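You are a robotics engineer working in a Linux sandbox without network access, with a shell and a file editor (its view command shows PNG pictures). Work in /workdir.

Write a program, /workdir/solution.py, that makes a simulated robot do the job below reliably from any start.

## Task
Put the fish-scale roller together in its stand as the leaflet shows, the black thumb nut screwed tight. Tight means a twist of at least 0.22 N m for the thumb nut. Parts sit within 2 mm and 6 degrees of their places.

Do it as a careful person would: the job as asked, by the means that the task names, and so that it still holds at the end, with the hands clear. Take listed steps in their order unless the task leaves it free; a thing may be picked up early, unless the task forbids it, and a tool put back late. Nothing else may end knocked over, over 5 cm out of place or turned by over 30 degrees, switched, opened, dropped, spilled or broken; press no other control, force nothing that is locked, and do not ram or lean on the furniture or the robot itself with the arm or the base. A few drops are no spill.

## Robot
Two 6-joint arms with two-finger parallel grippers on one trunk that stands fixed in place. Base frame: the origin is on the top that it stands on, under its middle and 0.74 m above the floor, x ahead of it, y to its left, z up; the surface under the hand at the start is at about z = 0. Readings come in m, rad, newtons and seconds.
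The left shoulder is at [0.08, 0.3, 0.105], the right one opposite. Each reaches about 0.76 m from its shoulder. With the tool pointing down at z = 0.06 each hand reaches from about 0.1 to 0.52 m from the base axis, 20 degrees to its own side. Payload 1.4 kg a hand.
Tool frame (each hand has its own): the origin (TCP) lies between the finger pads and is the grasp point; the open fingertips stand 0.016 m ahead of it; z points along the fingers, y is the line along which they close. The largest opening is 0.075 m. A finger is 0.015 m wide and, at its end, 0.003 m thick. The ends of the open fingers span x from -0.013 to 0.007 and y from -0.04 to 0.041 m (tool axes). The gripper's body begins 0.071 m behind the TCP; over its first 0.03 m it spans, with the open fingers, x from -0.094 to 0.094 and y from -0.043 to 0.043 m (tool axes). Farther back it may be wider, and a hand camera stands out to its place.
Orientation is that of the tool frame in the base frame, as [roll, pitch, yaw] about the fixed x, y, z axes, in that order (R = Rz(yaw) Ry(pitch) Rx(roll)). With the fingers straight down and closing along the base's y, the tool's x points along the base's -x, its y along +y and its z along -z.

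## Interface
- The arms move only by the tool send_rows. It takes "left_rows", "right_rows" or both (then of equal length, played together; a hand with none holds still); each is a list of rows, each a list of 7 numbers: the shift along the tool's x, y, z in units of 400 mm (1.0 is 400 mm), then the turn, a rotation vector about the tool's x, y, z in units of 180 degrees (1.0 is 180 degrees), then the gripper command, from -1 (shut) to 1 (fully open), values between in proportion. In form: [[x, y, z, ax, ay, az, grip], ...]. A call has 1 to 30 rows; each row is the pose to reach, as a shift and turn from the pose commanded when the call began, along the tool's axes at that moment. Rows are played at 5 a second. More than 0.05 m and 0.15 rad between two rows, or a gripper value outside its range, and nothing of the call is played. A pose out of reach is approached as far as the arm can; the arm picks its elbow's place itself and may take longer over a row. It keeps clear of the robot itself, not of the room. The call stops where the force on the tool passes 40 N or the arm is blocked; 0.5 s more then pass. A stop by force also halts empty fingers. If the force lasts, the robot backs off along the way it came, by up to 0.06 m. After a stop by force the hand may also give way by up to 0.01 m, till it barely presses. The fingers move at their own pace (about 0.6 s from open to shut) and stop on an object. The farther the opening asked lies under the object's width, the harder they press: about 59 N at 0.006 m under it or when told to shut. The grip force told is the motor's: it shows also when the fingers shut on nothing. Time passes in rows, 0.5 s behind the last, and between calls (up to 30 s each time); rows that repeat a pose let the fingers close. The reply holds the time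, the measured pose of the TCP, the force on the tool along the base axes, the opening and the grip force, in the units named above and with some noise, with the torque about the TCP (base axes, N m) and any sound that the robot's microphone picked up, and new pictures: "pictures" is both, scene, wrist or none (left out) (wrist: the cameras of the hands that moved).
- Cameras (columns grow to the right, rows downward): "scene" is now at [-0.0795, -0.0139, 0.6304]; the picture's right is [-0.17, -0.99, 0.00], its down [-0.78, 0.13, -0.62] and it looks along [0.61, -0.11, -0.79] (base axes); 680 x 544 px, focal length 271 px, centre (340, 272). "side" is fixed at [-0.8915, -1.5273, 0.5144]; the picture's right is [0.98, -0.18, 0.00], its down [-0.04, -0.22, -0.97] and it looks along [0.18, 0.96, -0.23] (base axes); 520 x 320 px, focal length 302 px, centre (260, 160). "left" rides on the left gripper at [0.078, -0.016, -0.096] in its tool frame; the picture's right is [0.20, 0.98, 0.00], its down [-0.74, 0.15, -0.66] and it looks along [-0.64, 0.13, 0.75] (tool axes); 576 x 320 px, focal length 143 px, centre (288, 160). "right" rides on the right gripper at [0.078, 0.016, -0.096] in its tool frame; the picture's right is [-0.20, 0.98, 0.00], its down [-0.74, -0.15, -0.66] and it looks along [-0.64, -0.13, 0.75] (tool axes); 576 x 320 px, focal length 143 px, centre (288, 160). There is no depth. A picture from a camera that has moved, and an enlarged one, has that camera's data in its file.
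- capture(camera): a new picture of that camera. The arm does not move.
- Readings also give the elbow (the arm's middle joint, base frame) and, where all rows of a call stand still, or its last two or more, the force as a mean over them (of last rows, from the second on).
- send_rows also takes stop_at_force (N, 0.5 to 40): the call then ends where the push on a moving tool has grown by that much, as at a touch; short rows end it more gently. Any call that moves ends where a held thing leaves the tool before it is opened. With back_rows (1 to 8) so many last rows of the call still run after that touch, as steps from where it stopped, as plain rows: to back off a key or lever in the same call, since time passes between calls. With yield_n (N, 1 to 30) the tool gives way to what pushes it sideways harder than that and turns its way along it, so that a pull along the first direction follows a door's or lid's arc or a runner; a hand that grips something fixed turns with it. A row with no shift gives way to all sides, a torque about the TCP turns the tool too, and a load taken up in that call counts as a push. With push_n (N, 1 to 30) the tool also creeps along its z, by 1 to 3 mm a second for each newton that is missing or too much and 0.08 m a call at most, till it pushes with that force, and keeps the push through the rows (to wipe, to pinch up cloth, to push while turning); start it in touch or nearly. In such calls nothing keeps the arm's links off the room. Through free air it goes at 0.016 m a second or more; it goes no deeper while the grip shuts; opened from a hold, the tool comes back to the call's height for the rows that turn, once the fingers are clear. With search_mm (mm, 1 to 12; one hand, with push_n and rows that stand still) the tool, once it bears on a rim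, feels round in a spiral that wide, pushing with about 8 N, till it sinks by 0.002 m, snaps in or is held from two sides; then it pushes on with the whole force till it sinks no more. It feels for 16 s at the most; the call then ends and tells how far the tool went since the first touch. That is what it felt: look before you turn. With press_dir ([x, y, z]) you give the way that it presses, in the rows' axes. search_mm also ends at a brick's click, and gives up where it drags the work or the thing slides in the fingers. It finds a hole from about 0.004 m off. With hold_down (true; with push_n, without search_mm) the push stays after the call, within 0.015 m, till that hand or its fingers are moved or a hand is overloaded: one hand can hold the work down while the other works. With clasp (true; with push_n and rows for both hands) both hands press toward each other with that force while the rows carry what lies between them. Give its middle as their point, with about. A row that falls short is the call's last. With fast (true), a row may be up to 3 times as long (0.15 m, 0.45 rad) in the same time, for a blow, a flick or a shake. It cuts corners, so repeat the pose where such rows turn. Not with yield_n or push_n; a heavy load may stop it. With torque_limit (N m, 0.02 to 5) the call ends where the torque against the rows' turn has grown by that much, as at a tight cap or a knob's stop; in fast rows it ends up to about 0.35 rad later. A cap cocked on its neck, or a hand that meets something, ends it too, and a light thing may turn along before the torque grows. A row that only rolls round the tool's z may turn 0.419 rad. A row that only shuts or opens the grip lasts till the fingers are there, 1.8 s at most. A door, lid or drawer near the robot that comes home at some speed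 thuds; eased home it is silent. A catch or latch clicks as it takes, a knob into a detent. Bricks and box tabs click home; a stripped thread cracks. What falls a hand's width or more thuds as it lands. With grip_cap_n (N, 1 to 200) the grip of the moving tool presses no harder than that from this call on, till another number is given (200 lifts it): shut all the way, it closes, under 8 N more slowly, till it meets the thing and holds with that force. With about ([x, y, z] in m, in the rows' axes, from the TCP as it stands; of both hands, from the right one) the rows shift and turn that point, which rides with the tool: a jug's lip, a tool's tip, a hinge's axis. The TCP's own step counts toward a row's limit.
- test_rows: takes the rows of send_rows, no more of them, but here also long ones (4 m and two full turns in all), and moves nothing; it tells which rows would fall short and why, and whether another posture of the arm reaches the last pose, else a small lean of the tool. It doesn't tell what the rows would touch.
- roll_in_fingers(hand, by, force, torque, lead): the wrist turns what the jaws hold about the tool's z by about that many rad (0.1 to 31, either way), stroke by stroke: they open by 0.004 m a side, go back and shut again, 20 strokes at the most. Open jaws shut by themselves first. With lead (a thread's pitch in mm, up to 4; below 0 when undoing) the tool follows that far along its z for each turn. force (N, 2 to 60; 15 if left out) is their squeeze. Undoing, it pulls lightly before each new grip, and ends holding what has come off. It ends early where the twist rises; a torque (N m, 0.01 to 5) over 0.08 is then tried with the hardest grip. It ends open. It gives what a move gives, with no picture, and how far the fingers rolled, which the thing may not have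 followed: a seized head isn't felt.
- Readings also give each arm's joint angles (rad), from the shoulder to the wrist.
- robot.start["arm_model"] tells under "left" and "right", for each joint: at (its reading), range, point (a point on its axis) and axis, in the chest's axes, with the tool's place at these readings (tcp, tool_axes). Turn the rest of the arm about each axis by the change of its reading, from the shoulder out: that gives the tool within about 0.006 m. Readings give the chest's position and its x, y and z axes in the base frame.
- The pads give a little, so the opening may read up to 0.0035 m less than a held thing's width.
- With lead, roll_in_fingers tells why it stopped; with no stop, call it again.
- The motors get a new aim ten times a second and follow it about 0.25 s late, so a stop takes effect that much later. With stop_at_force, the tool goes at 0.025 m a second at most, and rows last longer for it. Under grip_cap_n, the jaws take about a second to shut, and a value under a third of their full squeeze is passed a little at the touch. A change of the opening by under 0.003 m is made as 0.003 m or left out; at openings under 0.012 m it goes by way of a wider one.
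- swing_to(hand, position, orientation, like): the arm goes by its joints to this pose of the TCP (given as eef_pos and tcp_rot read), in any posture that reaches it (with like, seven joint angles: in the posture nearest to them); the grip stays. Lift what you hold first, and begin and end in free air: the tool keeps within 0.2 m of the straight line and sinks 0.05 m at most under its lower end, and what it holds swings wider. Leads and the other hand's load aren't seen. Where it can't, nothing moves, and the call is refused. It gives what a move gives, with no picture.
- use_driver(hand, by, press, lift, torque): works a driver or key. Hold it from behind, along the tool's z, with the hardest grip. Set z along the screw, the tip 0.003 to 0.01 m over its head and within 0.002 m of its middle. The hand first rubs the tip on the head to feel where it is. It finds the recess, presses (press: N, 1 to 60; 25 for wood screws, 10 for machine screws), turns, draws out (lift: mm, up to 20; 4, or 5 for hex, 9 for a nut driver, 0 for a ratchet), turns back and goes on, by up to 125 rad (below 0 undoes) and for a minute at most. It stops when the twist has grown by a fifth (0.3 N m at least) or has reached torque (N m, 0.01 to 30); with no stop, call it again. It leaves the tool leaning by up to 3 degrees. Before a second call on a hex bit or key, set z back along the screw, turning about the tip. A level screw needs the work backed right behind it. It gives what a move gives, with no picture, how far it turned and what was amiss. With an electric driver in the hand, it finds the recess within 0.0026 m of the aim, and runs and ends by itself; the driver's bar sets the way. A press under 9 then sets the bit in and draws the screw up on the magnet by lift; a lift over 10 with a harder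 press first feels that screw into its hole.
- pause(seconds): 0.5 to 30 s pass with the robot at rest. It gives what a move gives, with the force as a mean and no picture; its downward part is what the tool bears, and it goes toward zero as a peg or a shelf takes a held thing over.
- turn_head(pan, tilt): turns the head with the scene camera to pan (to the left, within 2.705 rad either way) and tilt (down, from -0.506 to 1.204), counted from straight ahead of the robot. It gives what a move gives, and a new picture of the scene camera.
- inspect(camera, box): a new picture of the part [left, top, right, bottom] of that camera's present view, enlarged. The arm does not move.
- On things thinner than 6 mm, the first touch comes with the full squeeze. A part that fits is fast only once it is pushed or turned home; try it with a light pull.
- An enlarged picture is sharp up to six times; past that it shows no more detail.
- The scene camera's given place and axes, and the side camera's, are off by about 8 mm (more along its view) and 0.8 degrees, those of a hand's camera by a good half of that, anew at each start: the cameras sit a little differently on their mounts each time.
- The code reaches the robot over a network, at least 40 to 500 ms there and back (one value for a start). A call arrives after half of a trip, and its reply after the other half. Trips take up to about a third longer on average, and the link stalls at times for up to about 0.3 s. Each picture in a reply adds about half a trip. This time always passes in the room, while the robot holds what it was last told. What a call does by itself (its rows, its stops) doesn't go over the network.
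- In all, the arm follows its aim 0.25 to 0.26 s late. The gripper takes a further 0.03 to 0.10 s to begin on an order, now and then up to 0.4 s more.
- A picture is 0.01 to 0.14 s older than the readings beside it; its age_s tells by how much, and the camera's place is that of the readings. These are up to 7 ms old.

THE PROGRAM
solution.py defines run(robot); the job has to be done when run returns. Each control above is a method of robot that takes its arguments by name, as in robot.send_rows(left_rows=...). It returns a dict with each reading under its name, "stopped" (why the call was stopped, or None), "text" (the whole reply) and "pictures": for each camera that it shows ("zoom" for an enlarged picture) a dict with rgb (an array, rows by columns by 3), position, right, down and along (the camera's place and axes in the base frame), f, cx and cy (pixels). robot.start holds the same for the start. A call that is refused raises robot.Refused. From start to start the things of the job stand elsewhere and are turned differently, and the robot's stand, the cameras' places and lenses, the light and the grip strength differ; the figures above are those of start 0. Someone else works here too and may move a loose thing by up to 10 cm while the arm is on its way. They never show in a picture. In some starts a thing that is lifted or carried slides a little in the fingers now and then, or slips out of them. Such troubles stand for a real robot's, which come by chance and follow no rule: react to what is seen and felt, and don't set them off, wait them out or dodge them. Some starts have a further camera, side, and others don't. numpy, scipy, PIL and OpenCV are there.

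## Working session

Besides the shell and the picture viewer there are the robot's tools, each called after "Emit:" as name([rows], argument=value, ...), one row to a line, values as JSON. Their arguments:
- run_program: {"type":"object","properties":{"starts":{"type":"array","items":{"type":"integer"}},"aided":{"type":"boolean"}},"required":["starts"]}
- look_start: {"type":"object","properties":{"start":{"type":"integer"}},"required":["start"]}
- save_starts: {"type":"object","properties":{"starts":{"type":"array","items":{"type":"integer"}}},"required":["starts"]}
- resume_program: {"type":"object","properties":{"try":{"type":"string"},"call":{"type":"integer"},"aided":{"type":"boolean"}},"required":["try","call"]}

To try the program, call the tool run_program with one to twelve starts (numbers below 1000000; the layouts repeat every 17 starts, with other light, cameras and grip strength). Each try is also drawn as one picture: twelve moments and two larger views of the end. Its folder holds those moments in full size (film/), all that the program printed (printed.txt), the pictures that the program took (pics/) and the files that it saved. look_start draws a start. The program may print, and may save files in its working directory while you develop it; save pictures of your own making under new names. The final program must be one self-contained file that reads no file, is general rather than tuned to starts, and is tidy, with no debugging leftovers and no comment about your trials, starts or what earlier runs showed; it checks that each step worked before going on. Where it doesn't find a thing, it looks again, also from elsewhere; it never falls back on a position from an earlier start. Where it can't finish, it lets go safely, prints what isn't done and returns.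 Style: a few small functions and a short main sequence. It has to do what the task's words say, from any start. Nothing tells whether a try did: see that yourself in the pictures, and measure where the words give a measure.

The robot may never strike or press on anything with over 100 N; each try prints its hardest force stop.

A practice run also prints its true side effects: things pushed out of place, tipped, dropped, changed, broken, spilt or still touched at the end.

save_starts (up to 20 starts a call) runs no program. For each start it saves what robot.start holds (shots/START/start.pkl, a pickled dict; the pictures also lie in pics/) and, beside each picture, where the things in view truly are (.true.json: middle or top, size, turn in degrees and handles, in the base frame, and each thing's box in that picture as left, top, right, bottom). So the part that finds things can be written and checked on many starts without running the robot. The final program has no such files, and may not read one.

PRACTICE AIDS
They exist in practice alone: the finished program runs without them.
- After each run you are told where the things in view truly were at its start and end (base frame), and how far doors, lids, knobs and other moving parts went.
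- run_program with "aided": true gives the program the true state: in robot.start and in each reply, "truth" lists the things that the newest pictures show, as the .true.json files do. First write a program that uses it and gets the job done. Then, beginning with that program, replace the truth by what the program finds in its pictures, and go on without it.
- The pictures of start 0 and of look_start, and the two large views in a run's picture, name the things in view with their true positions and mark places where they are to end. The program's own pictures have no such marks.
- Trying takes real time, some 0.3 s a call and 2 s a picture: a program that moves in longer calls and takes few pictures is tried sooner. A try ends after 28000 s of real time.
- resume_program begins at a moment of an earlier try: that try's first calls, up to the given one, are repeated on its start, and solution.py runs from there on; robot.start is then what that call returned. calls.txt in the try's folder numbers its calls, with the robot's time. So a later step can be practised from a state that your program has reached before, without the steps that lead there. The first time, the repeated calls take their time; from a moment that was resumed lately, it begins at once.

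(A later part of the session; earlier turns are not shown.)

```bash
cd /workdir; cat src/g_* src/h_*
```

```text
# ---------------------------------------------------------------- keeping track of things

LEVEL = (0.004, 0.004, 0.1, 0.02, 0.02, 0.004)  # how far a thing that stands flat may turn and shift in a fit


def measure(bench, thing, views, guesses, span, spread=None, shape=None, but=()):
    """Fits a thing near the poses that are guessed for it. Gives its pose, or None if it is not seen there."""
    view, shape, screens = views[0], shape or thing.shape, bench.screens(views[0].eye, thing, *but)
    spread = spread or (0.15, 0.15, 0.15 if thing.turns else 0.001, 0.008, 0.008, 0.008)
    if isinstance(thing, Part) and thing.turns:
        guesses = [T @ spin(Z, k * 2 * np.pi / 3 / thing.turns) for T in guesses for k in (0, -1, 1)]

    def best(starts, reaches):
        return max((fit(shape, views, start, reach + (5, 3, 2, 2), spread, screens) for start in starts for reach in reaches), key=lambda f: f[1])

    found = best([*guesses, *[slide(shape, view, T, span, screens)[0] for T in guesses]], [(), (18, 12, 8)])[0]
    ray = found[:3, 3] - view.T[:3, 3]
    found, match, _ = best([shift(ray * k) @ found for k in (0, -0.015, 0.015)], [()])
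    shown = len(shape.edges(view, found, screens)[0]) / (len(shape.edges(view, found)[0]) + 1)
    dbg("  measure", thing.name, view.eye.name, f"{match:.2f} {shown:.2f}", (offset(guesses[0], found) * U).round(1), *[keep(v, shape, found, screens, thing.name) for v in views])  #DBG
    return found if match > 0.42 and shown > 0.25 else None


def observe(bench, thing, eye, span=0.012):
    """Measures a thing in a new close picture of the place where it should be."""
    view = eye.look(apply(thing.T, thing.points), span + 0.004)
    if isinstance(thing, Part):
        return measure(bench, thing, [view], [thing.T], span, but=[bench.pan])
    return measure(bench, thing, [view], [level(thing.T)], span, LEVEL, but=[bench.pan])


def grounded(bench, part, T, eye):
    """The pose, moved along the line of sight till the part is no lower than what lies under it."""
    ray, sunk = (T - eye.camera())[:3, 3], bench.floor(T, -0.015) - apply(T, part.points)[:, 2].min()
    return shift(ray / ray[2] * max(sunk, 0)) @ T


def search(bench, thing, eye):
    """Looks for a thing in all that a camera shows. Gives its pose or None."""
    view = eye.look()
    if not isinstance(thing, Part):
        T, match = find_upright(thing, view)
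        dbg("search", thing.name, eye.name, T[:3, 3] * 1000, round(match, 2))  #DBG
        if thing is bench.leaflet:
            return T if match > 0.55 else None
        return measure(bench, thing, [eye.look(apply(T, thing.points), 0.02)], [T], 0.02, LEVEL)
    plain, best = bench_colour(view), (None, 0.48)
    for at in blobs(thing, view, plain, bench.screens(eye, thing, bench.stand, bench.pan) + [(solid, np.eye(4)) for solid in BODY]):
        if best[1] < (0.82 if thing.turns == 4 else 0.68) and sum(np.linalg.norm((at - place)[:2]) < 0.025 for place in thing.missed) < 2:
            found = examine(thing, eye.look(at, 0.045 + thing.middle[2] / 2), at, plain, bench.solids(thing))
            dbg("search", thing.name, eye.name, at * 1000, round(found[1], 2))  #DBG
            best = max(best, found, key=lambda f: f[1])
    return None if best[0] is None else grounded(bench, thing, best[0], eye)


def locate(bench, thing, eye):
    """Sees whether a thing is where it was, and searches for it if not."""
    T = None if thing.T is None else observe(bench, thing, eye)
    if T is not None and isinstance(thing, Part):
        across_view = np.cross(apply(T - thing.T, thing.middle), unit((T - eye.camera())[:3, 3]))
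        T = thing.T if np.linalg.norm(across_view) < 4.5 * MM and tilt(inv(T) @ thing.T) < 15 * DEG else None
    thing.T = search(bench, thing, eye) if T is None else T


def hunt(bench, thing):
    """Looks for a thing that the head has not found, with the hands' cameras from several places."""
    if any(arm.load is thing for arm in bench.arms):
        return
    for arm in bench.arms:
        for heading, out in ((-1.5, 0.2), (-1.2, 0.35), (-0.6, 0.2), (-0.5, 0.4), (0.1, 0.2), (0.2, 0.35), (0.8, 0.2)):
            q = arm.solve(arm.reaching(arm.side * heading, out, 0.25, out + 0.3))[0]
            if thing.T is None and bench.risk(arm, q[None], arm.gap, 0.02) < 0.3:
                with suppress(Trouble):
                    bench.travel(arm, q)
                    thing.T = search(bench, thing, arm)
        bench.park(arm)
    if thing.T is None:
        raise Trouble(f"the {thing.name} is nowhere to be seen")


def look_round(bench, things):
    """Takes the hands out of the way, and sees where the stand and these things are now."""
    bench.park(*bench.arms)
    built = bench.built()
    locate(bench, bench.stand, bench.head)
    hunt(bench, bench.stand)
    bench.set_roller(bench.stand.T, built)
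    for thing in things:
        if all(arm.load is not thing for arm in bench.arms):
            locate(bench, thing, bench.head)
    t = max(a.reply["t"] for a in bench.arms); snap(bench, None, f"state{t:.0f}.pkl")  #DBG
    dbg("look round", t, len(bench.built()), *[None if t.T is None else (t.T[:3, 3] * 1000).round() for t in (bench.stand, *things)])  #DBG


def calibrate(bench):
    """Finds the errors of the arms and cameras from looks at the stand."""
    stand, eyes, sightings = bench.stand, [bench.head, *bench.arms], []
    first = level(stand.T)

    def misfits(x):
        stand.T = moved(first, np.r_[0, 0, x[:3] * 0.01, 0])
        for eye, error in zip(eyes, np.split(x[3:], [6, 24])):
            eye.error = error * eye.ERRORS
        return np.concatenate([x[3:]] + [weight @ offset(eye.camera(q) @ seen, stand.T) for eye, q, seen, weight in sightings])

    def sight(eye, x):
        view, screens = eye.look(apply(stand.T, stand.points), 0.02), bench.screens(eye, stand)
        starts = [slide(stand.shape, view, moved(stand.T, np.r_[0, 0, turn, 0, 0, rise]), 0.05, screens)[0]
                  for turn in (-0.06, 0, 0.06) for rise in (-0.015, 0, 0.015)]
        T, match, certainty = max((fit(stand.shape, [view], T, (20, 14, 10, 6, 3, 2, 2), screens=screens) for T in starts), key=lambda f: f[1])
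        dbg("sight", eye.name, round(match, 2), offset(stand.T, T) * U)  #DBG
        if match > 0.93:
            doubt = inv(certainty) + np.diag(np.square([0.002] * 3 + [0.0006] * 3))
            sightings.append((eye, eye.q, inv(view.T) @ T, inv(np.linalg.cholesky(doubt))))
            x = least_squares(misfits, x, loss="soft_l1", f_scale=2, max_nfev=6).x
            misfits(x)
        return x

    before = inv(bench.head.camera()) @ stand.T
    x = sight(bench.head, np.zeros(45))
    for arm in bench.arms:
        for q in bench.viewpoints(arm, apply(stand.T, Z * 0.045), 14, 0.04):
            if sum(sighting[0] is arm for sighting in sightings) < 8:
                bench.travel(arm, q, 0.05)
                x = sight(arm, x)
        bench.park(arm)
        T = observe(bench, stand, bench.head)
        if T is None or apart(bench.head.camera() @ before, T) > 0.006:
            raise Trouble("the stand has moved")
        if sum(sighting[0] is arm for sighting in sightings) < 4:
            raise Trouble(f"the {arm.name} hand's camera does not see the stand well")
    dbg("calibrated", np.square(misfits(x)).sum(), len(sightings), stand.T[:3, 3] * 1000, *["\n" + str(e.error * 1000) for e in eyes])  #DBG


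# ---------------------------------------------------------------- choosing grips

PAD = np.array([0, 0, 0.008])  # where the fingers hold a thing, in the tool's frame
LEANS = np.r_[-150:-50:10, -50:50:5, 50:141:10] * DEG
YAWS = np.arange(36) * 10 * DEG
HOVER = 0.05
SOCKET_RIM, SHAFT_TIP = 45 * MM, 176 * MM


def grips(part):
    """Every way to hold a part, as the tool's pose in its frame, by band, lean and yaw."""
    return shift(np.outer(part.bands[:, 1], Z))[:, None, None] @ spin(Z, YAWS) @ spin(Y, -LEANS)[:, None] @ POINTING_DOWN @ shift(-PAD)


def lifted(tools, rise):
    """Tool poses raised as straight up as the fingers can go without sweeping what is between them."""
    across = tools[..., :3, 1]
    return shift(unit(Z - across * across[..., 2:] + 1e-9) * rise) @ tools


def entry(part):
    """The height of the rim or tip over which a part goes to its seat."""
    return SOCKET_RIM if part.seat < SOCKET_RIM else SHAFT_TIP


def awkwardness(bench, arm, tools, gaps, rises):
    """How cramped the arm is at these tool poses (by band first), raised by each of the rises; infinite if they are impossible."""
    cost = np.where(abs(tools[..., 2, 1]) < 0.7, 0, np.inf)
    for rise in rises:
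        q, room = arm.solve(lifted(tools, rise))
        cost += np.where(room > 0.05, np.exp(-room.clip(0) / 0.06), np.inf)
        for band, gap in enumerate(gaps):
            possible = np.isfinite(cost[band])
            if possible.any():
                risk = bench.risk(arm, q[band][possible], min(gap, WIDEST))
                cost[band][possible] += np.where(risk < 4, risk + 5 * (risk - 1).clip(0), np.inf)
    return cost


def pick_costs(bench, arm, part):
    """The cost of each grip on the part where it lies, and how wide the fingers best open for it."""
    rooms = np.array([0.024, 0.012])
    costs = np.array([awkwardness(bench, arm, part.T @ grips(part), part.bands[:, 0] + room, (0, HOVER)) for room in rooms])
    return costs.min(0) + 0.3 * np.arange(len(part.bands))[:, None, None], part.bands[:, :1, None] + rooms[costs.argmin(0)]


def drop_costs(bench, arm, part, tools, widths):
    """The cost of letting go at these tool poses, and how far above them that is best done."""
    drops = np.array({0: [1.5, 5, 9, 16, 26], 4: [1.5], 8: [-2]}[part.turns]) * MM
    costs = np.array([awkwardness(bench, arm, tools, widths + 0.006, [drop]) + (drop / 0.02) ** 2 for drop in drops])
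    return costs.min(0), drops[costs.argmin(0)]


def seat_costs(bench, arm, part):
    """The cost of each grip for bringing the part to its seat, turned there as suits best."""
    tools = bench.stand.T @ shift(Z * part.seat) @ grips(part)
    cost = drop_costs(bench, arm, part, tools, part.bands[:, 0])[0]
    cost += awkwardness(bench, arm, tools, part.bands[:, 0] + 0.02, [entry(part) - part.seat + 0.02])
    cost += np.where(LEANS > -0.2, (15 if part is bench.parts[-1] else 0.5) * (LEANS - 0.3) ** 2, np.inf)[:, None]
    folds = 4 if part.turns == 4 else len(YAWS)
    return np.tile(cost.reshape(*cost.shape[:2], folds, -1).min(2), folds)


def resting_places(bench, part, count=20):
    """Some poses, free of other things and in the head's sight, in which the part may be laid down for a while."""
    solids = [(solid, T) for solid, T in bench.solids(part) if solid is not bench.pan.bulk[0]] + [(solid, np.eye(4)) for solid in BODY]
    eye, found = bench.head.camera()[:3, 3], []
    for x, y, way in bench.random.uniform((0.15, -0.33, -np.pi), (0.48, 0.48, np.pi), (1500, 3)):
        lean = bench.random.choice({0: [0, 0, 0, 25], 4: [99], 8: [0, 0, 0, 25, 110]}[part.turns]) * DEG
        T = shift([x, y, 0]) @ spin(Z, way / 2 if part.turns == 4 else way) @ spin(Y, lean) @ shift(-Z * part.height / 2)
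        T[2, 3] += bench.floor(T, 0.01) - apply(T, part.points)[:, 2].min()
        axis = apply(T, np.outer(np.linspace(0, part.height, 9), Z))
        if all(solid.distance(apply(inv(P), axis)).min() > part.width / 2 + 0.018
               and not solid.hides(apply(inv(P), eye), apply(inv(P), axis), -0.02).any() for solid, P in solids):
            found.append(T)
        if len(found) == count:
            break
    return found


def plan(bench, part):
    """How the part best gets nearer to its seat: the arm, grip and opening, and where to lay it down for a new grip, if at all."""
    upside_down = part.turns == 0 and part.T[:3, 2] @ (0.4, 0, 1) < 0
    here = part.T @ pose(X * np.pi, Z * part.height) if upside_down else part.T
    part.T = None
    seats = np.array([seat_costs(bench, arm, part) for arm in bench.arms])

    def picks_at(T):
        part.T = T
        return np.swapaxes([pick_costs(bench, arm, part) for arm in bench.arms], 0, 1)

    picks, openings = picks_at(here)
    options = [(picks + seats, None)]
    for rest in resting_places(bench, part) if options[0][0].min() > 2.5 else []:
        there = picks_at(rest)[0]
        onward = min((there + seats).min(), 20 + 5 * tilt(rest))
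        options.append((picks + there.min(3, keepdims=True) + onward + 1, rest))
    cost, rest = min(options, key=lambda option: option[0].min())
    best, part.T = np.unravel_index(cost.argmin(), cost.shape), here
    dbg("plan", part.name, f"{bench.arms[best[0]].name} {cost.min():.2f} pick {picks[best]:.2f} band {best[1]} lean {LEANS[best[2]] / DEG:.0f} open {openings[best]:.3f} tilt {tilt(here) / DEG:.0f}", "" if rest is None else (rest[:3, 3] * 1000).round())  #DBG
    if np.isinf(cost.min()):
        raise Trouble(f"no hand can take the {part.name} where it lies")
    return bench.arms[best[0]], grips(part)[best[1:]], openings[best], rest
```

```bash
cd /workdir; cat src/i_* src/j_* src/k_*
```

```text
# ---------------------------------------------------------------- picking and placing

def squared_up(T, seat, turns=0):
    """The seat's pose, turned about its axis as near to T as the part's shape allows."""
    D = inv(seat) @ T
    yaw = np.arctan2(D[1, 0] - D[0, 1], D[0, 0] + D[1, 1])
    return seat @ spin(Z, np.round(yaw / (np.pi / 2)) * np.pi / 2 if turns == 4 else yaw)


def check_hold(bench, arm):
    """Measures how the part sits in the fingers. Gives the picture, which also shows what lies just under it."""
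    part, pads = arm.load, arm.tool() @ shift(PAD)
    for slips in ([0], [0, -15, 15, -30, 30, -50, 50]) if arm.holding() else ():
        guesses = [pads @ spin(Y, slip * DEG) @ shift(-PAD) @ arm.hold for slip in slips]
        view = arm.look(apply(np.array(guesses), np.r_[part.points, [Z * -0.018]]).reshape(-1, 3), 0.005)
        T = measure(bench, part, [view], guesses, 0.005 + 0.001 * len(slips))
        if T is not None:
            arm.hold = inv(arm.tool()) @ T
            return view
    raise Trouble(f"the {part.name} is not seen in the fingers")


def spot(bench, arm, part):
    """Measures a part with the hand's camera, and looks round for it if it is not in its place."""
    T = observe(bench, part, arm)
    if T is None:
        part.missed.append(apply(part.T, part.middle))
        T = search(bench, part, arm)
    part.T = T
    if T is None:
        raise Trouble(f"the {part.name} is not where it was")


def reach_for(bench, arm, part, grip, opening):
    """Puts the open fingers round the part. Tells whether it lay near enough to where the grip was planned."""
    planned = part.T
    arm.grip(opening)
    bench.travel(arm, arm.solve(lifted(planned @ grip, HOVER))[0])
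    for rise in (0.025, 0, 0, 0):
        spot(bench, arm, part)
        tool = squared_up(planned, part.T) @ grip
        if apart(tool, planned @ grip) > 0.02 or tilt(inv(planned) @ part.T) > 12 * DEG:
            return False
        if apart(tool, arm.tool()) < 1.5 * MM:
            break
        arm.ease(lifted(tool, rise), free=rise > 0)
    return True


def lift(bench, arm):
    """Raises the hand clear of the bench, or of the shaft if it is there."""
    at = apply(inv(bench.stand.T) @ arm.tool(), PAD)
    if np.linalg.norm(at[:2]) < 0.025:
        low = apply(arm.tool() @ arm.hold, arm.load.points)[:, 2].min() - entry(arm.load) if arm.load else at[2] - SHAFT_TIP
        arm.ease(shift(Z * max(0.02 - low, 0)) @ arm.tool(), 8 * MM, free=True)
    else:
        arm.ease(shift(Z * HOVER) @ arm.tool() if arm.load else lifted(arm.tool(), HOVER), free=True)


def pick(bench, part):
    """Takes the part up. Gives the arm, and where it is to be laid down for a new grip, if at all."""
    for _ in range(4):
        arm, grip, opening, rest = plan(bench, part)
        bench.park(*set(bench.arms) - {arm})
        if reach_for(bench, arm, part, grip, opening):
            arm.grip(0)
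            dbg("  gripped", arm.gap, arm.force, arm.reply[arm.name + "_grasp_force"])  #DBG
            arm.load, arm.hold, part.T = part, inv(arm.tool()) @ part.T, None
            lift(bench, arm)
            check_hold(bench, arm)
            return arm, rest
    raise Trouble(f"the {part.name} does not keep still")


def let_go(bench, arm):
    arm.load.T, arm.load = arm.tool() @ arm.hold, None
    arm.grip(arm.gap + 0.02)
    lift(bench, arm)


def best_turn(bench, arm, places, rise):
    """The best tool pose for setting the held part down at one of these places from this far above, or None."""
    tools = (places.reshape(-1, 4, 4) @ inv(arm.hold))[None]
    cost = drop_costs(bench, arm, arm.load, tools, np.array([arm.gap]))[0] + awkwardness(bench, arm, tools, [arm.gap + 0.02], [rise])
    cost = cost[0] + 0.1 * np.square(arm.solve(tools[0])[0] - arm.SQUARE)[:, 4:].sum(1)
    return tools[0, cost.argmin()] if np.isfinite(cost.min()) else None


def drop_height(bench, arm, tool):
    return drop_costs(bench, arm, arm.load, tool[None, None], np.array([arm.gap]))[1].item()


def put_down(bench, arm, rest=None):
    """Lays the held part down: in the place planned for it, else in any that is free."""
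    for places in ([] if rest is None else [rest], resting_places(bench, arm.load)):
        tool = best_turn(bench, arm, np.array(places)[:, None] @ spin(Z, YAWS), HOVER) if places else None
        if tool is not None:
            bench.travel(arm, arm.solve(shift(Z * HOVER) @ tool)[0])
            arm.ease(shift(Z * 0.025) @ tool, free=True)
            arm.ease(shift(Z * drop_height(bench, arm, tool)) @ tool, 2.5 * MM)
            return let_go(bench, arm)
    raise Trouble(f"there is no place to lay the {arm.load.name} down")


def find_seat(bench, arm, part, close):
    """Measures where the part has to go: by the stand for the handle, else by the roller as far as it is built."""
    built, stand = bench.parts[:bench.parts.index(part)], bench.stand
    if built:
        shape = Shape([Solid(solid.points + Z * p.seat) for p in built for solid in p.shape.solids], [p.shape.creases[0] + Z * p.seat for p in built])
        views = [arm.look(apply(stand.T, np.outer((0.082, 0.157), Z)), 0.03), close]
        T = measure(bench, stand, views, [stand.T], 0.008, (0.02, 0.02, 0.02, 0.003, 0.003, 0.003), shape, built)
        if T is not None:
            T = fit(Shape(shape.solids[2:]), views, T, (5, 3, 2), [0.01, 0.01] + [1e-4] * 4, bench.screens(arm, stand, *built), above=max(0.13, part.seat + MM))[0]
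    else:
        views = [arm.look(apply(stand.T, stand.points[-4:]), 0.01), arm.look(apply(stand.T, Z * SOCKET_RIM), 0.03)]
        T = measure(bench, stand, views, [stand.T], 0.015)
    if T is None:
        raise Trouble("the roller is not where it was")
    bench.set_roller(T, built)
    return T @ shift(Z * part.seat)


def line_up(bench, arm, gap):
    """Centres the held part over its seat, this far above the entry. Gives the seat's pose."""
    part = arm.load
    for _ in range(5):
        seat = find_seat(bench, arm, part, check_hold(bench, arm))
        T = arm.tool() @ arm.hold
        seat = squared_up(T, seat, part.turns)
        over = seat @ shift(Z * (entry(part) - part.seat + gap))
        miss = offset(over, T)
        dbg("  line up", miss * U, arm.force)  #DBG
        if np.linalg.norm(miss[3:5]) < 1.5 * MM and abs(miss[5]) < 3 * MM and np.linalg.norm(miss[:3]) < 2 * DEG:
            break
        arm.ease(over @ inv(arm.hold), free=True)
    return seat


def lower(bench, arm, seat, rises):
    """Lowers the held part along the seat's axis, stage by stage. Tells whether nothing held it up."""
    for rise in rises:
        arm.ease(seat @ shift(Z * rise) @ inv(arm.hold), 2.5 * MM)
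        T = arm.tool() @ arm.hold
        T = measure(bench, arm.load, [arm.look(apply(T, arm.load.points), 0.008)], [T], 0.006, (0.1, 0.1, 0.002, 0.004, 0.004, 0.004))
        if T is None:
            return False
        miss = offset(seat @ shift(Z * rise), T)
        dbg("  lower", round(rise, 4), (miss * U).round(1), arm.force)  #DBG
        if miss[5] > 4 * MM or np.linalg.norm(miss[3:5]) > 5 * MM or np.linalg.norm(miss[:2]) > 4 * DEG:
            return False
    return True


def insert(bench, arm):
    """Puts the held part into the socket or onto the shaft, and lets go."""
    part = arm.load
    top = entry(part) - part.seat
    for nudge in (0, -1.5, 1.5):  # along the line of sight, where the camera is least sure
        seat = shift(unit(arm.camera()[:3, 2] * (1, 1, 0)) * nudge * MM) @ line_up(bench, arm, 0.01)
        drop = drop_height(bench, arm, seat @ inv(arm.hold))
        if lower(bench, arm, seat, [rise for rise in (top - 0.009, top - 0.022) if rise > drop + 0.004] + [drop]):
            if part is bench.parts[-1]:
                start_thread(arm)
            let_go(bench, arm)
            part.T = seat
            return locate(bench, part, arm)
        lift(bench, arm)
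    raise Trouble(f"the {part.name} does not go in")


# ---------------------------------------------------------------- screwing the nut down

PITCH, THREAD_END = 1.25 * MM, 164 * MM
TIGHT = 0.35  # N m over the wrist's own friction; the job asks for 0.22
STROKE = np.arange(60, -61, -4) * DEG


def sweep(arm, tools):
    """Turns the tool through these poses. Gives the twist that the wrist then feels against a clockwise turn."""
    for piece in np.array_split(tools, -(-len(tools) // 28)):
        path = arm.solve(np.r_[piece, piece[-1:]], exact=True)[0]
        arm.play(path + arm.sag + arm.tremble(np.r_[np.ones(len(piece)), 0]) * (1, 1, 1, 1, 1, 0))
    return arm.torque[2]


def start_thread(arm):
    """Gives the nut a first turn with the grip that it came in."""
    nut = arm.tool() @ arm.hold
    tools = nut @ spin(Z, STROKE[STROKE <= 0]) @ inv(nut) @ arm.tool(arm.aim - arm.sag)
    arm.grip(0, 12)
    with suppress(Blocked):
        sweep(arm, tools[:1 + np.cumprod(arm.solve(tools[1:])[1] > 0.04).sum()])


def spanner(arm, nut, lean):
    """The tool's poses along a stroke on the nut."""
    heading = np.arctan2(*(nut.T[:3, 3] - arm.points[0])[1::-1])
    at = nut.T[:3, 3] + np.outer(0.011 + PITCH * STROKE / (2 * np.pi), Z)
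    return shift(at) @ spin(Z, heading + STROKE) @ spin(Y, -lean) @ POINTING_DOWN @ shift(-PAD)


def plan_strokes(bench, nut):
    """The arm and lean that give the longest stroke, and which part of a full stroke is open to them."""
    options = []
    for arm in bench.arms:
        for lean in np.arange(8, 62, 3) * DEG:
            q, room = arm.solve(spanner(arm, nut, lean))
            free = (room > 0.06) & (arm.solve(shift(Z * 0.03) @ spanner(arm, nut, lean))[1] > 0.03) & (bench.risk(arm, q, 0.046) < 1.5)
            span = max(np.split(np.arange(len(q)), np.flatnonzero(np.diff(free)) + 1), key=lambda run: free[run].sum())
            options.append((free[span].sum() - 15 * lean, arm, lean, span[free[span]]))
    _, arm, lean, span = max(options, key=lambda option: option[0] if len(option[3]) > 4 else -np.inf)
    if len(span) <= 4:
        raise Trouble("no hand can turn the thumb nut")
    return arm, lean, span


def stroke(arm, tools, idle):
    """Turns the nut through one stroke, in shorter steps and a firmer grip once it bites. Tells whether it is tight."""
    twist, done = 0, 1
    arm.grip(0, 14)
    while done < len(tools) and twist < TIGHT:
        step = 5 if twist < 0.1 else 1
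        twist, done = sweep(arm, tools[done:done + step]) - idle, min(done + step, len(tools))
        if twist > 0.08:
            arm.grip(0, 45)
            twist = np.mean([arm.feel() for _ in range(3)]) - idle
        dbg("   twist", done, round(twist, 2), ((arm.aim - arm.q) * 1000).round(), arm.force)  #DBG
    if twist >= TIGHT:  # a little way back, which only frees the handle in its socket
        nut = shift(apply(tools[done - 1], PAD))
        sweep(arm, nut @ spin(Z, np.radians([2, 4, 6, 7])) @ inv(nut) @ tools[done - 1])
    arm.grip(0.046)
    return twist >= TIGHT


def screw_down(bench, nut):
    """Runs the nut down the stud till it is tight, and sees after each stroke that it has followed."""
    arm, lean, span = plan_strokes(bench, nut)
    dbg("strokes", arm.name, lean / DEG, STROKE[span[[0, -1]]] / DEG)  #DBG
    if not reach_for(bench, arm, nut, inv(nut.T) @ spanner(arm, nut, lean)[span[0]], 0.052):
        raise Trouble("the thumb nut is not on the stud")
    idle = np.mean([sweep(arm, tools) for tools in np.array_split(spanner(arm, nut, lean)[span], 5)])
    heights, tight = [], False
    while not tight:
        sweep(arm, spanner(arm, nut, lean)[span[::-1]])
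        spot(bench, arm, nut)
        heights.append(nut.T[2, 3])
        nut.seat = np.clip(heights[-1], THREAD_END, SHAFT_TIP - 4 * MM)
        due = (len(heights) - 1) * np.ptp(STROKE[span]) * PITCH / (2 * np.pi)
        dbg("  stroke", len(heights), round(idle, 2), nut.T[:3, 3] * 1000, round(tilt(nut.T) / DEG, 1))  #DBG
        if tilt(nut.T) > 10 * DEG or due - (heights[0] - heights[-1]) > 3.5 * MM:
            raise Trouble("the thumb nut does not run down its thread")
        tight = stroke(arm, spanner(arm, nut, lean)[span], idle)
    lift(bench, arm)
    if heights[-1] > THREAD_END + 4 * MM:
        raise Trouble("the thumb nut sticks above the disc")
    bench.tight = True


# ---------------------------------------------------------------- the job

def look_afresh(bench):
    things = [bench.leaflet, bench.pan, bench.parts[0]]
    for thing in things:
        thing.T = None
    look_round(bench, things)


def get_ready(bench):
    """Finds the large things, and calibrates the robot against the stand."""
    for _ in range(4):
        try:
            look_afresh(bench)
            calibrate(bench)
            return look_afresh(bench)
        except Trouble as trouble:
            dbg("TROUBLE", trouble)  #DBG
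            last = trouble
    raise last


def advance(bench, part):
    """Brings a part to its seat, or to where it can be gripped better."""
    hunt(bench, part)
    holders = [(arm, None) for arm in bench.arms if arm.load]
    arm, rest = holders[0] if holders else pick(bench, part)
    rise = entry(part) - part.seat + 0.02
    tool = best_turn(bench, arm, bench.stand.T @ shift(Z * part.seat) @ spin(Z, YAWS[::9] if part.turns == 4 else YAWS), rise)
    if tool is None or rest is not None or arm.load is not part:
        return put_down(bench, arm, rest)
    bench.travel(arm, arm.solve(shift(Z * rise) @ tool)[0])
    insert(bench, arm)


def recover(bench, lay_down):
    """Gets the hands free after a step has failed."""
    for arm in bench.arms:
        arm.grip(arm.opening)
        if not arm.holding():
            arm.load = None
            arm.grip(arm.gap + 0.015)
        if not arm.at_rest():
            with suppress(Trouble):
                lift(bench, arm)
        if arm.load and lay_down:
            put_down(bench, arm)


def assemble(bench):
    """Works through the parts in the leaflet's order, looking again and trying anew where a step fails."""
    failures = 0
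    for _ in range(30):
        try:
            if failures:
                recover(bench, failures % 2 == 0)
            look_round(bench, [bench.pan, *bench.parts[max(len(bench.built()) - 1, 0):]])
            if bench.built() != bench.parts:
                advance(bench, bench.parts[len(bench.built())])
            elif not bench.tight:
                screw_down(bench, bench.parts[-1])
            else:
                return
            failures = 0
        except Trouble as trouble:
            dbg("TROUBLE", trouble)  #DBG
            failures += 1
            if failures > 6:
                raise
    raise Trouble("too many tries")


def run(robot):
    bench = Bench(robot)
    try:
        for arm in bench.arms:
            arm.draw_back()
        get_ready(bench)
        assemble(bench)
    except Trouble as trouble:
        with suppress(Trouble):
            recover(bench, True)
            bench.park(*bench.arms)
        print(f"Not done, as {trouble}:", ", ".join(part.name for part in bench.parts[len(bench.built()):]))
```

```bash
cd /workdir; ls runs | tail -30; grep -v -e sight -e search runs/031_start19/dbg.txt | cut -c1-200 | head -90
```

```text
019_start11
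019_start6
020_start11
020_start6
021_start13
022_start13
023_start12
023_start4
024_start10
024_start12
024_start3
024_start4
025_start12
026_start12
027_start12
028_start12
029_start12
030_start12
031_start17
031_start18
031_start19
031_start20
031_start22
031_start24
031_start25
031_start26
031_start28
031_start30
031_start32
031_start33
  measure stand scene 1.00 1.00 [-0.2  0.6  0.4  4.4  3.4 -9.8] #1 t9
  measure pan scene 0.74 1.00 [ -0.3  -0.2   2.    7.    9.  -12.1] #2 t106
look round 8.9 0 [215. 200. -12.] [605. 146.  -4.] [ 320. -166.  -16.] [ 433. -141.   35.]
  measure stand scene 1.00 1.00 [ 0.  -0.   0.   0.   0.  -0.1] #3 t263
  measure stand scene 1.00 1.00 [-0. -0. -0. -0. -0. -0.] #4 t322
calibrated 45.76069274034123 17 [224.43 206.88   0.  ] 
[10.71 -9.15 -0.22 -2.81 -5.73 -4.82] 
[   0.     -5.72   -6.88 -115.17  -14.59   79.76  -12.39  -10.87   -0.    -14.15   -3.79   -7.32   -1.49    0.66   -0.92   -0.9    -0.09   -0.72] 
[ -7.01   0.75   2.35  -4.85 -16.1  -21.37  -7.98  -5.85  -0.05  -1.28  -2.     1.82   5.63   0.4   -0.53  -0.13  -2.23  -7.47]
  measure stand scene 1.00 1.00 [ 0.  0. -0. -0. -0. -0.] #5 t323
  measure pan scene 0.80 1.00 [-0.1 -0.1  0.1  1.4  1.  -1.1] #6 t405
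look round 121.8 0 [224. 207.  -0.] [629. 153.  -2.] [ 330. -159.   -2.] [ 465. -136.   31.]
  measure stand scene 1.00 1.00 [ 0.  -0.  -0.   0.   0.  -0.1] #7 t504
  measure pan scene 0.82 0.98 [-0.1 -0.1 -0.  -0.  -0.1 -1.7] #8 t506
  measure handle scene 0.90 0.99 [-0.1 -0.3  0.   6.3 -1.6  8. ] #9 t508
look round 121.8 0 [224. 207.  -0.] [ 330. -158.   -2.] [ 465. -136.   31.] [ 352. -203.   16.] [284. -99.  18.] [ 156. -214.    9.] [ 135. -146.    6.] [350. -97.  17.] [116. -75.   3.]
plan handle right 2.04 pick 0.29 band 0 lean 120 open 0.056 tilt 99 [99. 93. 31.]
  measure handle right 0.94 0.99 [ 0.4 -0.6 -1.1 -0.1 -6.9  1.7] #10 t561
   ease [ 1. -4. -0. -4.  1. -2.] [-0.5 -0.5 -0.9] [ 1.4  0.4 -0.5]
  measure handle right 0.94 0.99 [-0.2  0.3  0.2 -0.3  0.8 -1. ] #11 t565
   ease [  3.  -1.  11. -10.  -1.  -1.] [ 1.6 -0.8  4. ] [4.  2.1 0.9]
  measure handle right 0.94 0.99 [ 0.1  0.2 -0.  -0.  -0.5 -0.4] #12 t569
   ease [-0. -4. -0. -3. -2. -3.] [-0.4 -0.  -0.8] [ 0.6 -0.4 -1.2]
  measure handle right 0.92 1.00 [-0.   0.   0.   0.   0.7 -0.2] #13 t574
  gripped 0.031 [-0.1  0.3  0.3] 35.4
   ease [-1. -5.  1. -6. -1. -2.] [-0.7  0.1 -0.7] [ 0.5  0.4 -1.1]
  measure handle right 0.91 1.00 [ 1.3 -0.   0.1 -0.1 -0.8  0.5] #14 t583
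   ease [-2. -5. -3. -3. -0.  1.] [-0.9 -0.6 -1.1] [-0.1  0.1 -1.6]
   ease [ 0. -3. -2.  0.  0.  4.] [ 0.3  0.4 -0. ] [-0.1 -0.4  0.5]
   ease [ 1. -3. -1.  2.  1. -1.] [0.6 1.3 0.3] [-0.1 -0.8 -1.4]
  measure stand scene 1.00 1.00 [ 0.  -0.   0.   0.   0.  -0.1] #15 t605
  measure pan scene 0.84 0.97 [-0.1 -0.1 -0.   0.   0.  -1.7] #16 t606
  measure handle scene 0.67 1.00 [ 5.4  0.5  4.1  9.9 21.7 -5.3] #17 t607
  measure lower stitch disc scene 0.89 0.99 [-0.6  0.  -0.   0.1 -2.3 -2.9] #18 t655
  measure narrow spacer scene 0.74 0.99 [-1.1 -2.5  0.   0.2 -0.3 -0.5] #19 t656
  measure scale drum scene 0.67 0.99 [ 1.9 -3.1  0.  -2.9 -1.6 12.7] #20 t657
  measure wide spacer scene 0.71 0.99 [-0.3 -1.1 -0.   0.1  0.1  0.7] #21 t658
  measure upper stitch disc scene 0.87 0.99 [-0.6  0.   0.   0.4 -2.2 -2.9] #22 t659
  measure thumb nut scene 0.94 0.99 [-0.2 -0.2  0.1  0.1 -0.1 -0.4] #23 t660
look round 234.2 0 [224. 207.  -0.] [ 330. -158.   -2.] [ 90. 115.  36.] [ 352. -203.   16.] [284. -99.  18.] [ 156. -214.    9.] [ 135. -146.    6.] [350. -97.  17.] [116. -75.   3.]
plan handle right 0.50 pick 0.05 band 0 lean 70 open 0.056 tilt 88 
  measure handle right 0.70 0.99 [-0.2  3.6 -0.2 12.  -0.2  3.1] #24 t667
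   ease [-2. -0. -4. -2. -3. -0.] [-0.5 -0.5  0.1] [-1.3 -1.6 -0.2]
  measure handle right 0.82 0.99 [ 0.4 -3.8 13.8 12.8  2.5  3.9] #25 t671
plan handle right 0.71 pick 0.26 band 0 lean 70 open 0.056 tilt 88 
  measure handle right 0.89 0.99 [ -0.3   0.  -20.8  -0.1  -1.4   0.1] #26 t676
   ease [ 0. -3.  1. -3. -1.  0.] [0.6 0.2 0.5] [1.  0.7 0. ]
  measure handle right 0.94 0.99 [ 0.   0.1 -2.3 -0.5  0.1  0.6] #27 t679
   ease [ 0. -0. -1. -4. -1.  2.] [ 0.1 -0.2  1. ] [-2.  -2.5 -1. ]
  measure handle right 0.91 0.99 [ 0.  -0.2  1.1 -0.8 -0.2  0.3] #28 t683
  gripped 0.031 [-1.6 -1.5 -0.6] 35.1
   ease [  0.  -6.  -4.  -0. -13.   3.] [ 1.6 -1.5 -3.2] [ 0.5  0.3 -0.2]
  measure handle right 0.93 0.98 [ 0.7 -0.1  3.2  1.3  0.2 -0.2] #29 t691
  measure handle right 0.95 0.99 [-0.3 -0.3 -2.5  0.4 -0.3 -0.1] #30 t699
  measure stand right 1.00 0.84 [ 0.3 -0.4 -0.1  2.2  1.4  1.7] #31 t701 #32 t701
  line up [ 1.28  1.79 -2.73 -4.41  4.17  0.21] [0.9 2.9 0.4]
   ease [ -1.  -4.  -3. -14.  -7.  -1.] [-1.8 -1.4 -3.1] [ 1.1  0.  -0.3]
  measure handle right 0.96 0.98 [ 0.   0.2 -1.  -0.2 -0.1 -0. ] #33 t705
  measure stand right 1.00 0.83 [ 0.  -0.1 -0.1  0.3  0.1  0.1] #34 t707 #35 t707
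  line up [ 0.54  0.95 -0.67 -2.76  2.68 -3.35] [ 1.1  0.  -0.3]
   ease [  0.  -6.  -6. -18.  -6.  -2.] [-1.  -1.8 -4.3] [ 0.1 -0.1 -1.1]
  measure handle right 0.96 0.99 [-0.1 -0.2 -0.3  0.2 -0.1  0. ] #36 t711
  measure stand right 1.00 0.83 [-0.   0.  -0.   0.4 -0.6 -0.3] #37 t713 #38 t713
  line up [ 0.41  0.43 -0.16 -2.03  2.18 -4.02] [ 0.1 -0.1 -1.1]
   ease [ -0.  -7.  -4. -21.  -4.  -1.] [-1.  -0.6 -2.3] [-0.7 -0.6 -1.6]
  measure handle right 0.96 0.98 [ 0.1  0.1  0.5 -0.1  0.1  0. ] #39 t717
  measure stand right 1.00 0.84 [-0.   0.   0.1 -1.3  0.3 -0.2] #40 t718 #41 t718
  line up [ 0.37  0.51  0.5  -1.65  0.34 -2.14] [-0.7 -0.6 -1.6]
   ease [ -1.  -6.  -5. -17.  -5.   0.] [-0.4 -0.3 -1.1] [-0.7  1.2 -1.5]
  measure handle right 0.94 0.99 [-0.   0.  -0.3 -0.  -0.  -0. ] #42 t722
  measure stand right 1.00 0.84 [ 0.1 -0.1 -0.1  1.   0.3  0.5] #43 t723 #44 t723
  line up [ 0.1   0.22 -0.08 -0.72  1.39 -1.66] [-0.7  1.2 -1.5]
   ease [ -2.  -7.  -5. -17.  -5.  -2.] [-1.3  0.2 -1.2] [-0.7 -2.8 -1. ]
   ease [  1.   5.  -1. -12.  -3.  -2.] [1.  0.8 8. ] [ 0.  -1.8  1.6]
  measure handle right 0.94 0.83 [-0.1 -0.3  0.   1.8 -0.2  0.7] #45 t732
  lower 0.024 [-0.4 -1.3  0.   4.1 -1.8  8.9] [ 0.  -1.8  1.6]
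   ease [  1.  -8.  -5. -15.  -4.  -0.] [ 0.7 -0.  -1.1] [-0.5 -1.  -2. ]
  measure handle right 0.92 0.98 [ 0.1  0.2  1.4 -0.1  0.2  0.1] #46 t737
  measure stand right 1.00 0.90 [-0.   0.  -0.   0.5 -0.3  0. ] #47 t738 #48 t738
  line up [-0.29 -0.84  1.43  2.45 -1.67  7.63] [-0.5 -1.  -2. ]
   ease [  1.  -7. -10. -10.  -4.  -0.] [ 0.3 -0.6 -1.5] [ 0.6  1.8 -0.6]
  measure handle right 0.93 0.99 [-0.1 -0.8 -0.4  0.4 -0.1 -0.2] #49 t742
  measure stand right 1.00 0.85 [-0.   0.1 -0.  -0.4 -0.3 -0.7] #50 t744 #51 t744
  line up [-0.21 -0.89 -0.36  0.02 -0.84 -0.91] [ 0.6  1.8 -0.6]
   ease [ 0. -8. -6. -5. -2.  0.] [0.2 1.  1.1] [-1.  -2.7 -1.9]
  measure handle right 0.95 0.79 [-0.1 -0.2 -0.   3.6 -0.7  1.3] #52 t749
  lower 0.024 [-0.3 -0.6  0.1  5.2 -1.1  2.5] [-1.  -2.7 -1.9]
   ease [  1. -10.  -7. -17.  -4.  -1.] [ 0.3 -0.6 -2.5] [ 0.8  2.5 -0.8]
  measure handle right 0.94 0.99 [-0.  -0.2 -0.3  0.5 -0.1  0.1] #53 t755
  measure stand right 1.00 0.90 [-0.1  0.   0.  -0.2 -0.1 -0. ] #54 t756 #55 t756
```

```bash
cd /workdir; cat dev/v.py dev/sum.py dev/ed.py; cat dev/e11.py
```

```text
# v.py run n n n...  -> pics/a.png of logged views
from lib import *
def views(run):
    f=open(glob.glob(f'/workdir/runs/{run}')[-1]+'/views.pkl','rb'); out={}
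    while True:
        try: d=pickle.load(f)
        except Exception: return out
        out[d['n']]=d
def view(d): return View(dict(d['p'],rgb=cv2.imdecode(d['p']['rgb'],1)),d['C'],None,d.get('depth',1))
if __name__=='__main__':
    ims=[]
    for a in sys.argv[1:]:
        if not a.isdigit(): V=views(a); continue
        d=V[int(a)]; im=np.uint8((cv2.imdecode(d['p']['rgb'],1)/255)**.75*255)
        for u in d['uv'][::2]: cv2.circle(im,tuple(np.round(u*16).astype(int)),12,(255,0,0),-1,cv2.LINE_AA,4)
        if im.shape[0]>400: im=cv2.resize(im,(400,320),interpolation=cv2.INTER_AREA)
        else: im=im[:,88:488].copy()
        cv2.putText(im,a,(3,15),0,.5,(255,255,0)); ims.append(im)
    save(ims,'a',min(4,len(ims)))
import sys,glob,re
for d in sorted(glob.glob(f'/workdir/runs/{sys.argv[1]}*'),key=lambda d:int(d.split('start')[1])):
    s=int(d.split('start')[1]); out=f'{s}({s%17})'; L=open(d+'/dbg.txt').read().split('\n'); n=0; tw=[]; z=[]
    for l in L:
        w=l.split()
        if l.startswith('calibrated'): out+=f' cal{float(w[1]):.0f}/{w[2]}'
        if l.startswith('look round'): out+=f' |{w[3]}'
        if l.startswith('plan'): m=re.search(r'(left|right) (\S+) pick \S+ band (\d) lean (\S+).*tilt \S+ (.?)',l); out+=f' {m[1][0].upper()}{m[4]}:{m[2][:-1]}'+('>' if m[5] else '')
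        if l.startswith('TROUBLE'): out+=' !'+l[8:60]+'!'
        if l.startswith('REFUSED'): out+=' ref'
        if l.startswith('strokes'): out+=' '+' '.join(w[1:])[:40]
        if l.startswith('  stroke'): n+=1; z.append(float(l.split(']')[0].split()[-1])); idle=w[2]
        if l.startswith('   twist'): tw.append(w[2])
    if n: out+=f' n{n} z{z[0]:.1f}-{z[-1]:.1f} idle{idle} tw{tw[-1]}'
    print(out.replace('|0 |0','|0'))
import glob
def P(p): return glob.glob('/workdir/src/'+p+'_*.py')[0]
def sub(p,a,b):
    s=open(P(p)).read(); assert a in s,(p,a); open(P(p),'w').write(s.replace(a,b))
def cut(p,a,b,new):
    s=open(P(p)).read(); i=s.index(a); j=s.index(b,i) if b else len(s); open(P(p),'w').write(s[:i]+new+s[j:])
def wrench(arm,at,lean,angles,h=.011):
    heading=np.arctan2(*(at-arm.points[0])[1::-1])
    return shift(at)@spin(Z,heading+angles)@shift(Z*h)@spin(Y,-lean)@POINTING_DOWN@shift(-PAD)
def sweep(arm,tools):
    path,room=arm.solve(np.r_[tools,[tools[-1]]*4],exact=True)
    arm.play(path+arm.sag+arm.tremble(np.r_[[1.0]*(len(path)-3),.8,.6,0]))
def run(robot):
    b,at=unsnap(robot,'028_start12/state.pkl'); arm=b.arms[0]; nut=b.parts[-1]; L=12*DEG
    at=np.array([.2271,.1521,.165])
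    sweep(arm,wrench(arm,at,L,np.radians(np.linspace(-55,40,16))))
    nut.T=observe(b,nut,arm,.004); dbg(nut.T[:3,3]*1000)
    arm.ease(wrench(arm,at,L,40*DEG),free=True); st(arm,'free'); arm.grip(0,30)
    def feel(tag):
        arm.play([arm.aim]*8); r=robot.capture(camera='left')
        dbg(tag,((arm.aim-arm.q)*1000).round(),arm.force,arm.torque,'tool yaw',round(np.arctan2(*arm.tool()[1::-1,1])/DEG,1),[t['yaw'] for t in r['truth'] if t['name'] in('thumb nut','roller stand','roller handle')],re.findall('[^\n]*(?:crack|sound|heard)[^\n]*',arm.reply['text']))
    feel('shut')
    for a in range(34,-57,-6):
        arm.play([arm.solve(wrench(arm,at,L,a*DEG),exact=True)[0]+arm.sag]*2); feel(a)
    snap(b,at)
```

```bash
cd /workdir; for s in 19 28; do echo == $s; grep -e "line up" -e lower\  -e TROUBLE -e plan runs/031_start$s/dbg.txt | grep -v measure | cut -c1-130 | head -48; done
```

```text
== 19
search lower stitch disc scene [ 354. -204.   20.] 0.9
plan handle right 2.04 pick 0.29 band 0 lean 120 open 0.056 tilt 99 [99. 93. 31.]
plan handle right 0.50 pick 0.05 band 0 lean 70 open 0.056 tilt 88 
plan handle right 0.71 pick 0.26 band 0 lean 70 open 0.056 tilt 88 
  line up [ 1.28  1.79 -2.73 -4.41  4.17  0.21] [0.9 2.9 0.4]
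  line up [ 0.54  0.95 -0.67 -2.76  2.68 -3.35] [ 1.1  0.  -0.3]
  line up [ 0.41  0.43 -0.16 -2.03  2.18 -4.02] [ 0.1 -0.1 -1.1]
  line up [ 0.37  0.51  0.5  -1.65  0.34 -2.14] [-0.7 -0.6 -1.6]
  line up [ 0.1   0.22 -0.08 -0.72  1.39 -1.66] [-0.7  1.2 -1.5]
  lower 0.024 [-0.4 -1.3  0.   4.1 -1.8  8.9] [ 0.  -1.8  1.6]
  line up [-0.29 -0.84  1.43  2.45 -1.67  7.63] [-0.5 -1.  -2. ]
  line up [-0.21 -0.89 -0.36  0.02 -0.84 -0.91] [ 0.6  1.8 -0.6]
  lower 0.024 [-0.3 -0.6  0.1  5.2 -1.1  2.5] [-1.  -2.7 -1.9]
  line up [ 0.   -0.28 -0.22 -0.31 -0.7   6.79] [ 0.8  2.5 -0.8]
  line up [-0.05  0.03 -0.05  0.24 -0.34  1.76] [-0.9 -0.9 -0.5]
  lower 0.024 [-0.2 -0.5  0.1  3.2 -0.4  8.6] [1.1 0.4 1.1]
TROUBLE the handle does not go in
  line up [ 0.96  1.96 -0.73 -6.54  1.43  8.06] [-0.2 -1.   0.6]
  line up [-0.1  -0.42  0.1   0.46  0.62  2.16] [-0.9 -0.9 -1.4]
  lower 0.024 [-0.4 -0.3  0.   2.6 -1.6  4.6] [-1.1 -2.2 -1.3]
  line up [-0.26 -0.2  -2.01  0.79  0.77  7.71] [-0.8 -0.9 -1.2]
  line up [-0.05  0.56  0.12 -0.61 -0.17  1.09] [ 0.1  0.  -0.7]
  lower 0.024 [-0.5 -1.   0.5  4.4 -0.4  7.9] [-1.  -0.4 -0.1]
  line up [-0.39 -0.49  0.34  1.33  0.02  6.88] [ 1.3  1.2 -1.1]
  line up [-0.27 -1.57  0.17  1.98  0.44  2.09] [-0.8 -0.2 -0.5]
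  line up [ 0.42  1.52  2.91 -2.74 -0.61 -1.35] [-0.8 -0.3 -2. ]
  line up [ 0.13  0.09 -0.16  0.05  1.75 -1.77] [ 0.2  0.6 -2.9]
  line up [ 0.06  0.06 -0.19  0.05  2.09 -0.13] [-1.5 -1.5 -3. ]
  lower 0.024 [-0.4 -0.5  0.4  1.3 -0.6  9.2] [ 0.2  0.4 -0.6]
TROUBLE the handle does not go in
plan handle right 0.62 pick 0.17 band 0 lean 70 open 0.056 tilt 99 
  line up [ 1.73  2.7  -0.04 -7.27  0.03 -5.45] [ 1.5  3.5 -1. ]
  line up [ 0.09  1.33 -8.15 -4.43  4.71 -5.83] [-2.4 -2.8 -1.5]
  line up [ 0.44 -0.11  4.72 -0.15  0.87 -0.12] [-0.7 -1.6 -2.9]
  line up [ 0.35  0.09  4.12 -0.04  1.4  -2.22] [-0.6 -1.3 -2.8]
  line up [ 0.04  0.28 -0.49 -0.74  2.12 -2.47] [ 0.8  0.9 -0.5]
  lower 0.024 [-0.1 -0.8  0.2  2.4 -0.1  7. ] [-0.7 -0.6  0.2]
  line up [ 0.06 -0.28  0.1  -0.92 -0.67  6.91] [ 0.1  2.2 -0.7]
  line up [-0.21 -0.14 -0.74  0.45 -1.18  1.44] [ 0.3  2.1 -0.8]
  lower 0.024 [-0.4 -1.2  0.4  3.5 -0.2  6. ] [0.5 1.5 0.4]
  line up [-0.31 -0.63  1.   -0.45  0.68  6.44] [-0.4 -1.2 -1.7]
  line up [-0.21 -0.54  0.25  1.84 -0.89  3.07] [-1.2  0.  -1.3]
  line up [ 0.01  0.24 -0.67 -1.25 -0.47 -1.25] [-0.6 -0.3 -1.7]
  lower 0.024 [-0.2 -0.8  0.3  2.6  0.4  8.5] [-0.9 -1.8  1.2]
TROUBLE the handle does not go in
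  line up [ 0.38  1.8  -8.04 -8.93 -1.56  8.01] [-0.5 -0.4  1.4]
  line up [ 0.1  -0.37  7.19  1.46  1.23  1.53] [1.5 1.8 0. ]
  line up [ 0.19  0.35  0.3  -1.46  0.19 -0.98] [-1.5 -2.7 -2.5]
== 28
search lower stitch disc scene [351. -45.  20.] 0.87
plan handle right 0.56 pick 0.11 band 0 lean 70 open 0.056 tilt 1 
  line up [ -1.67  -1.03  -0.4    3.58 -11.86  -1.31] [-1.  -6.6 -1.8]
  line up [-0.96  0.5   0.35 -1.84 -3.25 -6.51] [1.7 4.7 1.2]
  line up [-0.68 -0.32  0.08 -0.46 -1.87 -1.35] [-0.9 -3.2 -2.2]
  line up [-0.07  0.34 -0.09 -1.25 -1.01 -0.44] [-0.2 -2.3 -1.6]
  line up [ 0.56  0.16  0.7  -0.28  1.35  1.69] [0.3 2.4 0.2]
  lower 0.024 [ 0.1  0.4 -0.3 -0.5  1.   5.2] [0.2 0.  0.4]
  line up [-0.2  -0.05 -0.58 -1.05  2.33  5.31] [0.8 3.2 0.1]
  line up [-0.23  0.23  0.14 -1.71 -1.13 -0.31] [ 0.  -1.2 -2.2]
  line up [-0.19  0.02 -0.29 -0.09 -1.07  0.07] [-0.1 -0.5 -1.7]
  lower 0.024 [ 0.3  0.3  0.1 -0.8  1.3  4.6] [-0.3  1.7  0.1]
  line up [ 1.07  0.09  0.63 -0.94  0.17 10.61] [-1.8 -7.6 -2.7]
  line up [-0.49  0.07 -0.27  0.82 -0.14 -3.06] [ 0.7  4.  -0.3]
  line up [ 0.19  0.12  0.07 -0.19 -0.73 -0.04] [-1.3 -3.2 -1.6]
  lower 0.024 [ 1.4  0.3 -0.1  0.4  2.9 10.1] [-0.4 -3.  -1. ]
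TROUBLE the handle does not go in
  line up [ 0.73 -0.85  1.15  2.72 -4.68 -6.15] [-1.4 -9.7 -2.6]
  line up [ 0.21 -0.11 -0.18  0.57  0.22  1.18] [-0.4 -4.5 -1.7]
  lower 0.024 [ 2.3  0.9 -0.2 -2.   7.  10.8] [-1.1 -3.8 -1.8]
  line up [ 1.46  0.75  0.31 -2.52  7.38  9.12] [-0.2  0.7 -0.2]
  line up [ 0.76 -0.13 -0.31 -0.58  0.05  2.15] [-1.5 -8.2 -2.9]
  lower 0.024 [ 0.9  0.6 -0.3 -1.2  2.2  4.6] [ 0.7  2.3 -0.9]
  line up [ 1.01  0.1  -0.12 -1.43  1.43  8.61] [ 1.7  4.8 -0.6]
  line up [-0.16  0.21 -0.3  -0.82  0.89  2.87] [-0.3 -1.2  0. ]
  lower 0.024 [-0.3  0.5 -0.1 -1.7 -1.1  4.1] [ 0.3  1.4 -0.3]
TROUBLE the handle does not go in
plan handle right 0.64 pick 0.14 band 0 lean 70 open 0.056 tilt 94 
  line up [ 1.24 -2.21  2.59  1.52  9.62  1.82] [-4.1 -7.4 -1.2]
  line up [ 1.56  0.15 -0.36 -0.66  5.08 -6.84] [-1.5 -2.8 -1.3]
  line up [ 0.84  0.14  2.36  0.13  2.59 -3.61] [ 0.9  1.6 -0.1]
  line up [ 0.62  0.03  0.36 -0.81  2.2  -3.54] [-0.8 -0.7 -0.9]
  line up [ 0.02 -0.08 -0.01  0.68  0.12 -0.81] [-2.5 -4.  -2.8]
  lower 0.024 [ -1.2  -0.5 -29.8   0.2  -2.6  10. ] [1.7 2.  0.4]
  line up [-1.83 -0.28  0.46  0.36 -4.2   7.59] [-0.9 -0.3 -1.6]
  line up [ 0.14  0.11 -0.09 -0.4   0.86 -3.7 ] [-0.1 -0.1 -0.8]
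  line up [0.27 0.04 0.6  0.87 0.39 2.27] [-0.2  0.8 -1.5]
  lower 0.024 [-1.8 -0.1  0.2  1.4 -6.8  9.7] [3.  6.  1.3]
  line up [-1.46 -0.38 -0.87  0.59 -3.7   6.6 ] [-0.6 -0.8 -1.8]
  line up [-0.39 -0.19 -0.68 -0.92 -0.25  2.81] [-1.1 -2.2 -2.3]
  lower 0.024 [-1.4 -0.2  0.1  0.7 -6.9  9.7] [0.5 2.  0.6]
TROUBLE the handle does not go in
  line up [ 2.27 -0.26 -0.14 -3.07 13.01  2.17] [-1.4 -3.1 -0.7]
  line up [-0.38 -0.1  -1.16  0.01 -1.49 -0.96] [4.3 6.4 0.5]
  lower 0.024 [-0.8  0.2  0.1  1.3 -1.4  7.3] [-1.9 -3.  -1.4]
  line up [-0.51  0.34  1.72  1.26 -0.36  7.44] [-2.6 -3.  -2. ]
  line up [ 0.47  0.05 -0.33 -0.5   1.4   0.43] [-0.4 -2.9 -2.6]
  lower 0.024 [-0.8 -0.1  0.5  2.2 -2.   6.5] [-1.4 -3.9 -0.7]
```

```bash
cd /workdir/dev; python3 v.py '031*19' 42 43 44 45 49 50 51 52
```

```text
(no output)
```

View /workdir/dev/pics/a.png

```text
The path /workdir/dev/pics/a.png does not exist. Please provide a valid path.
```

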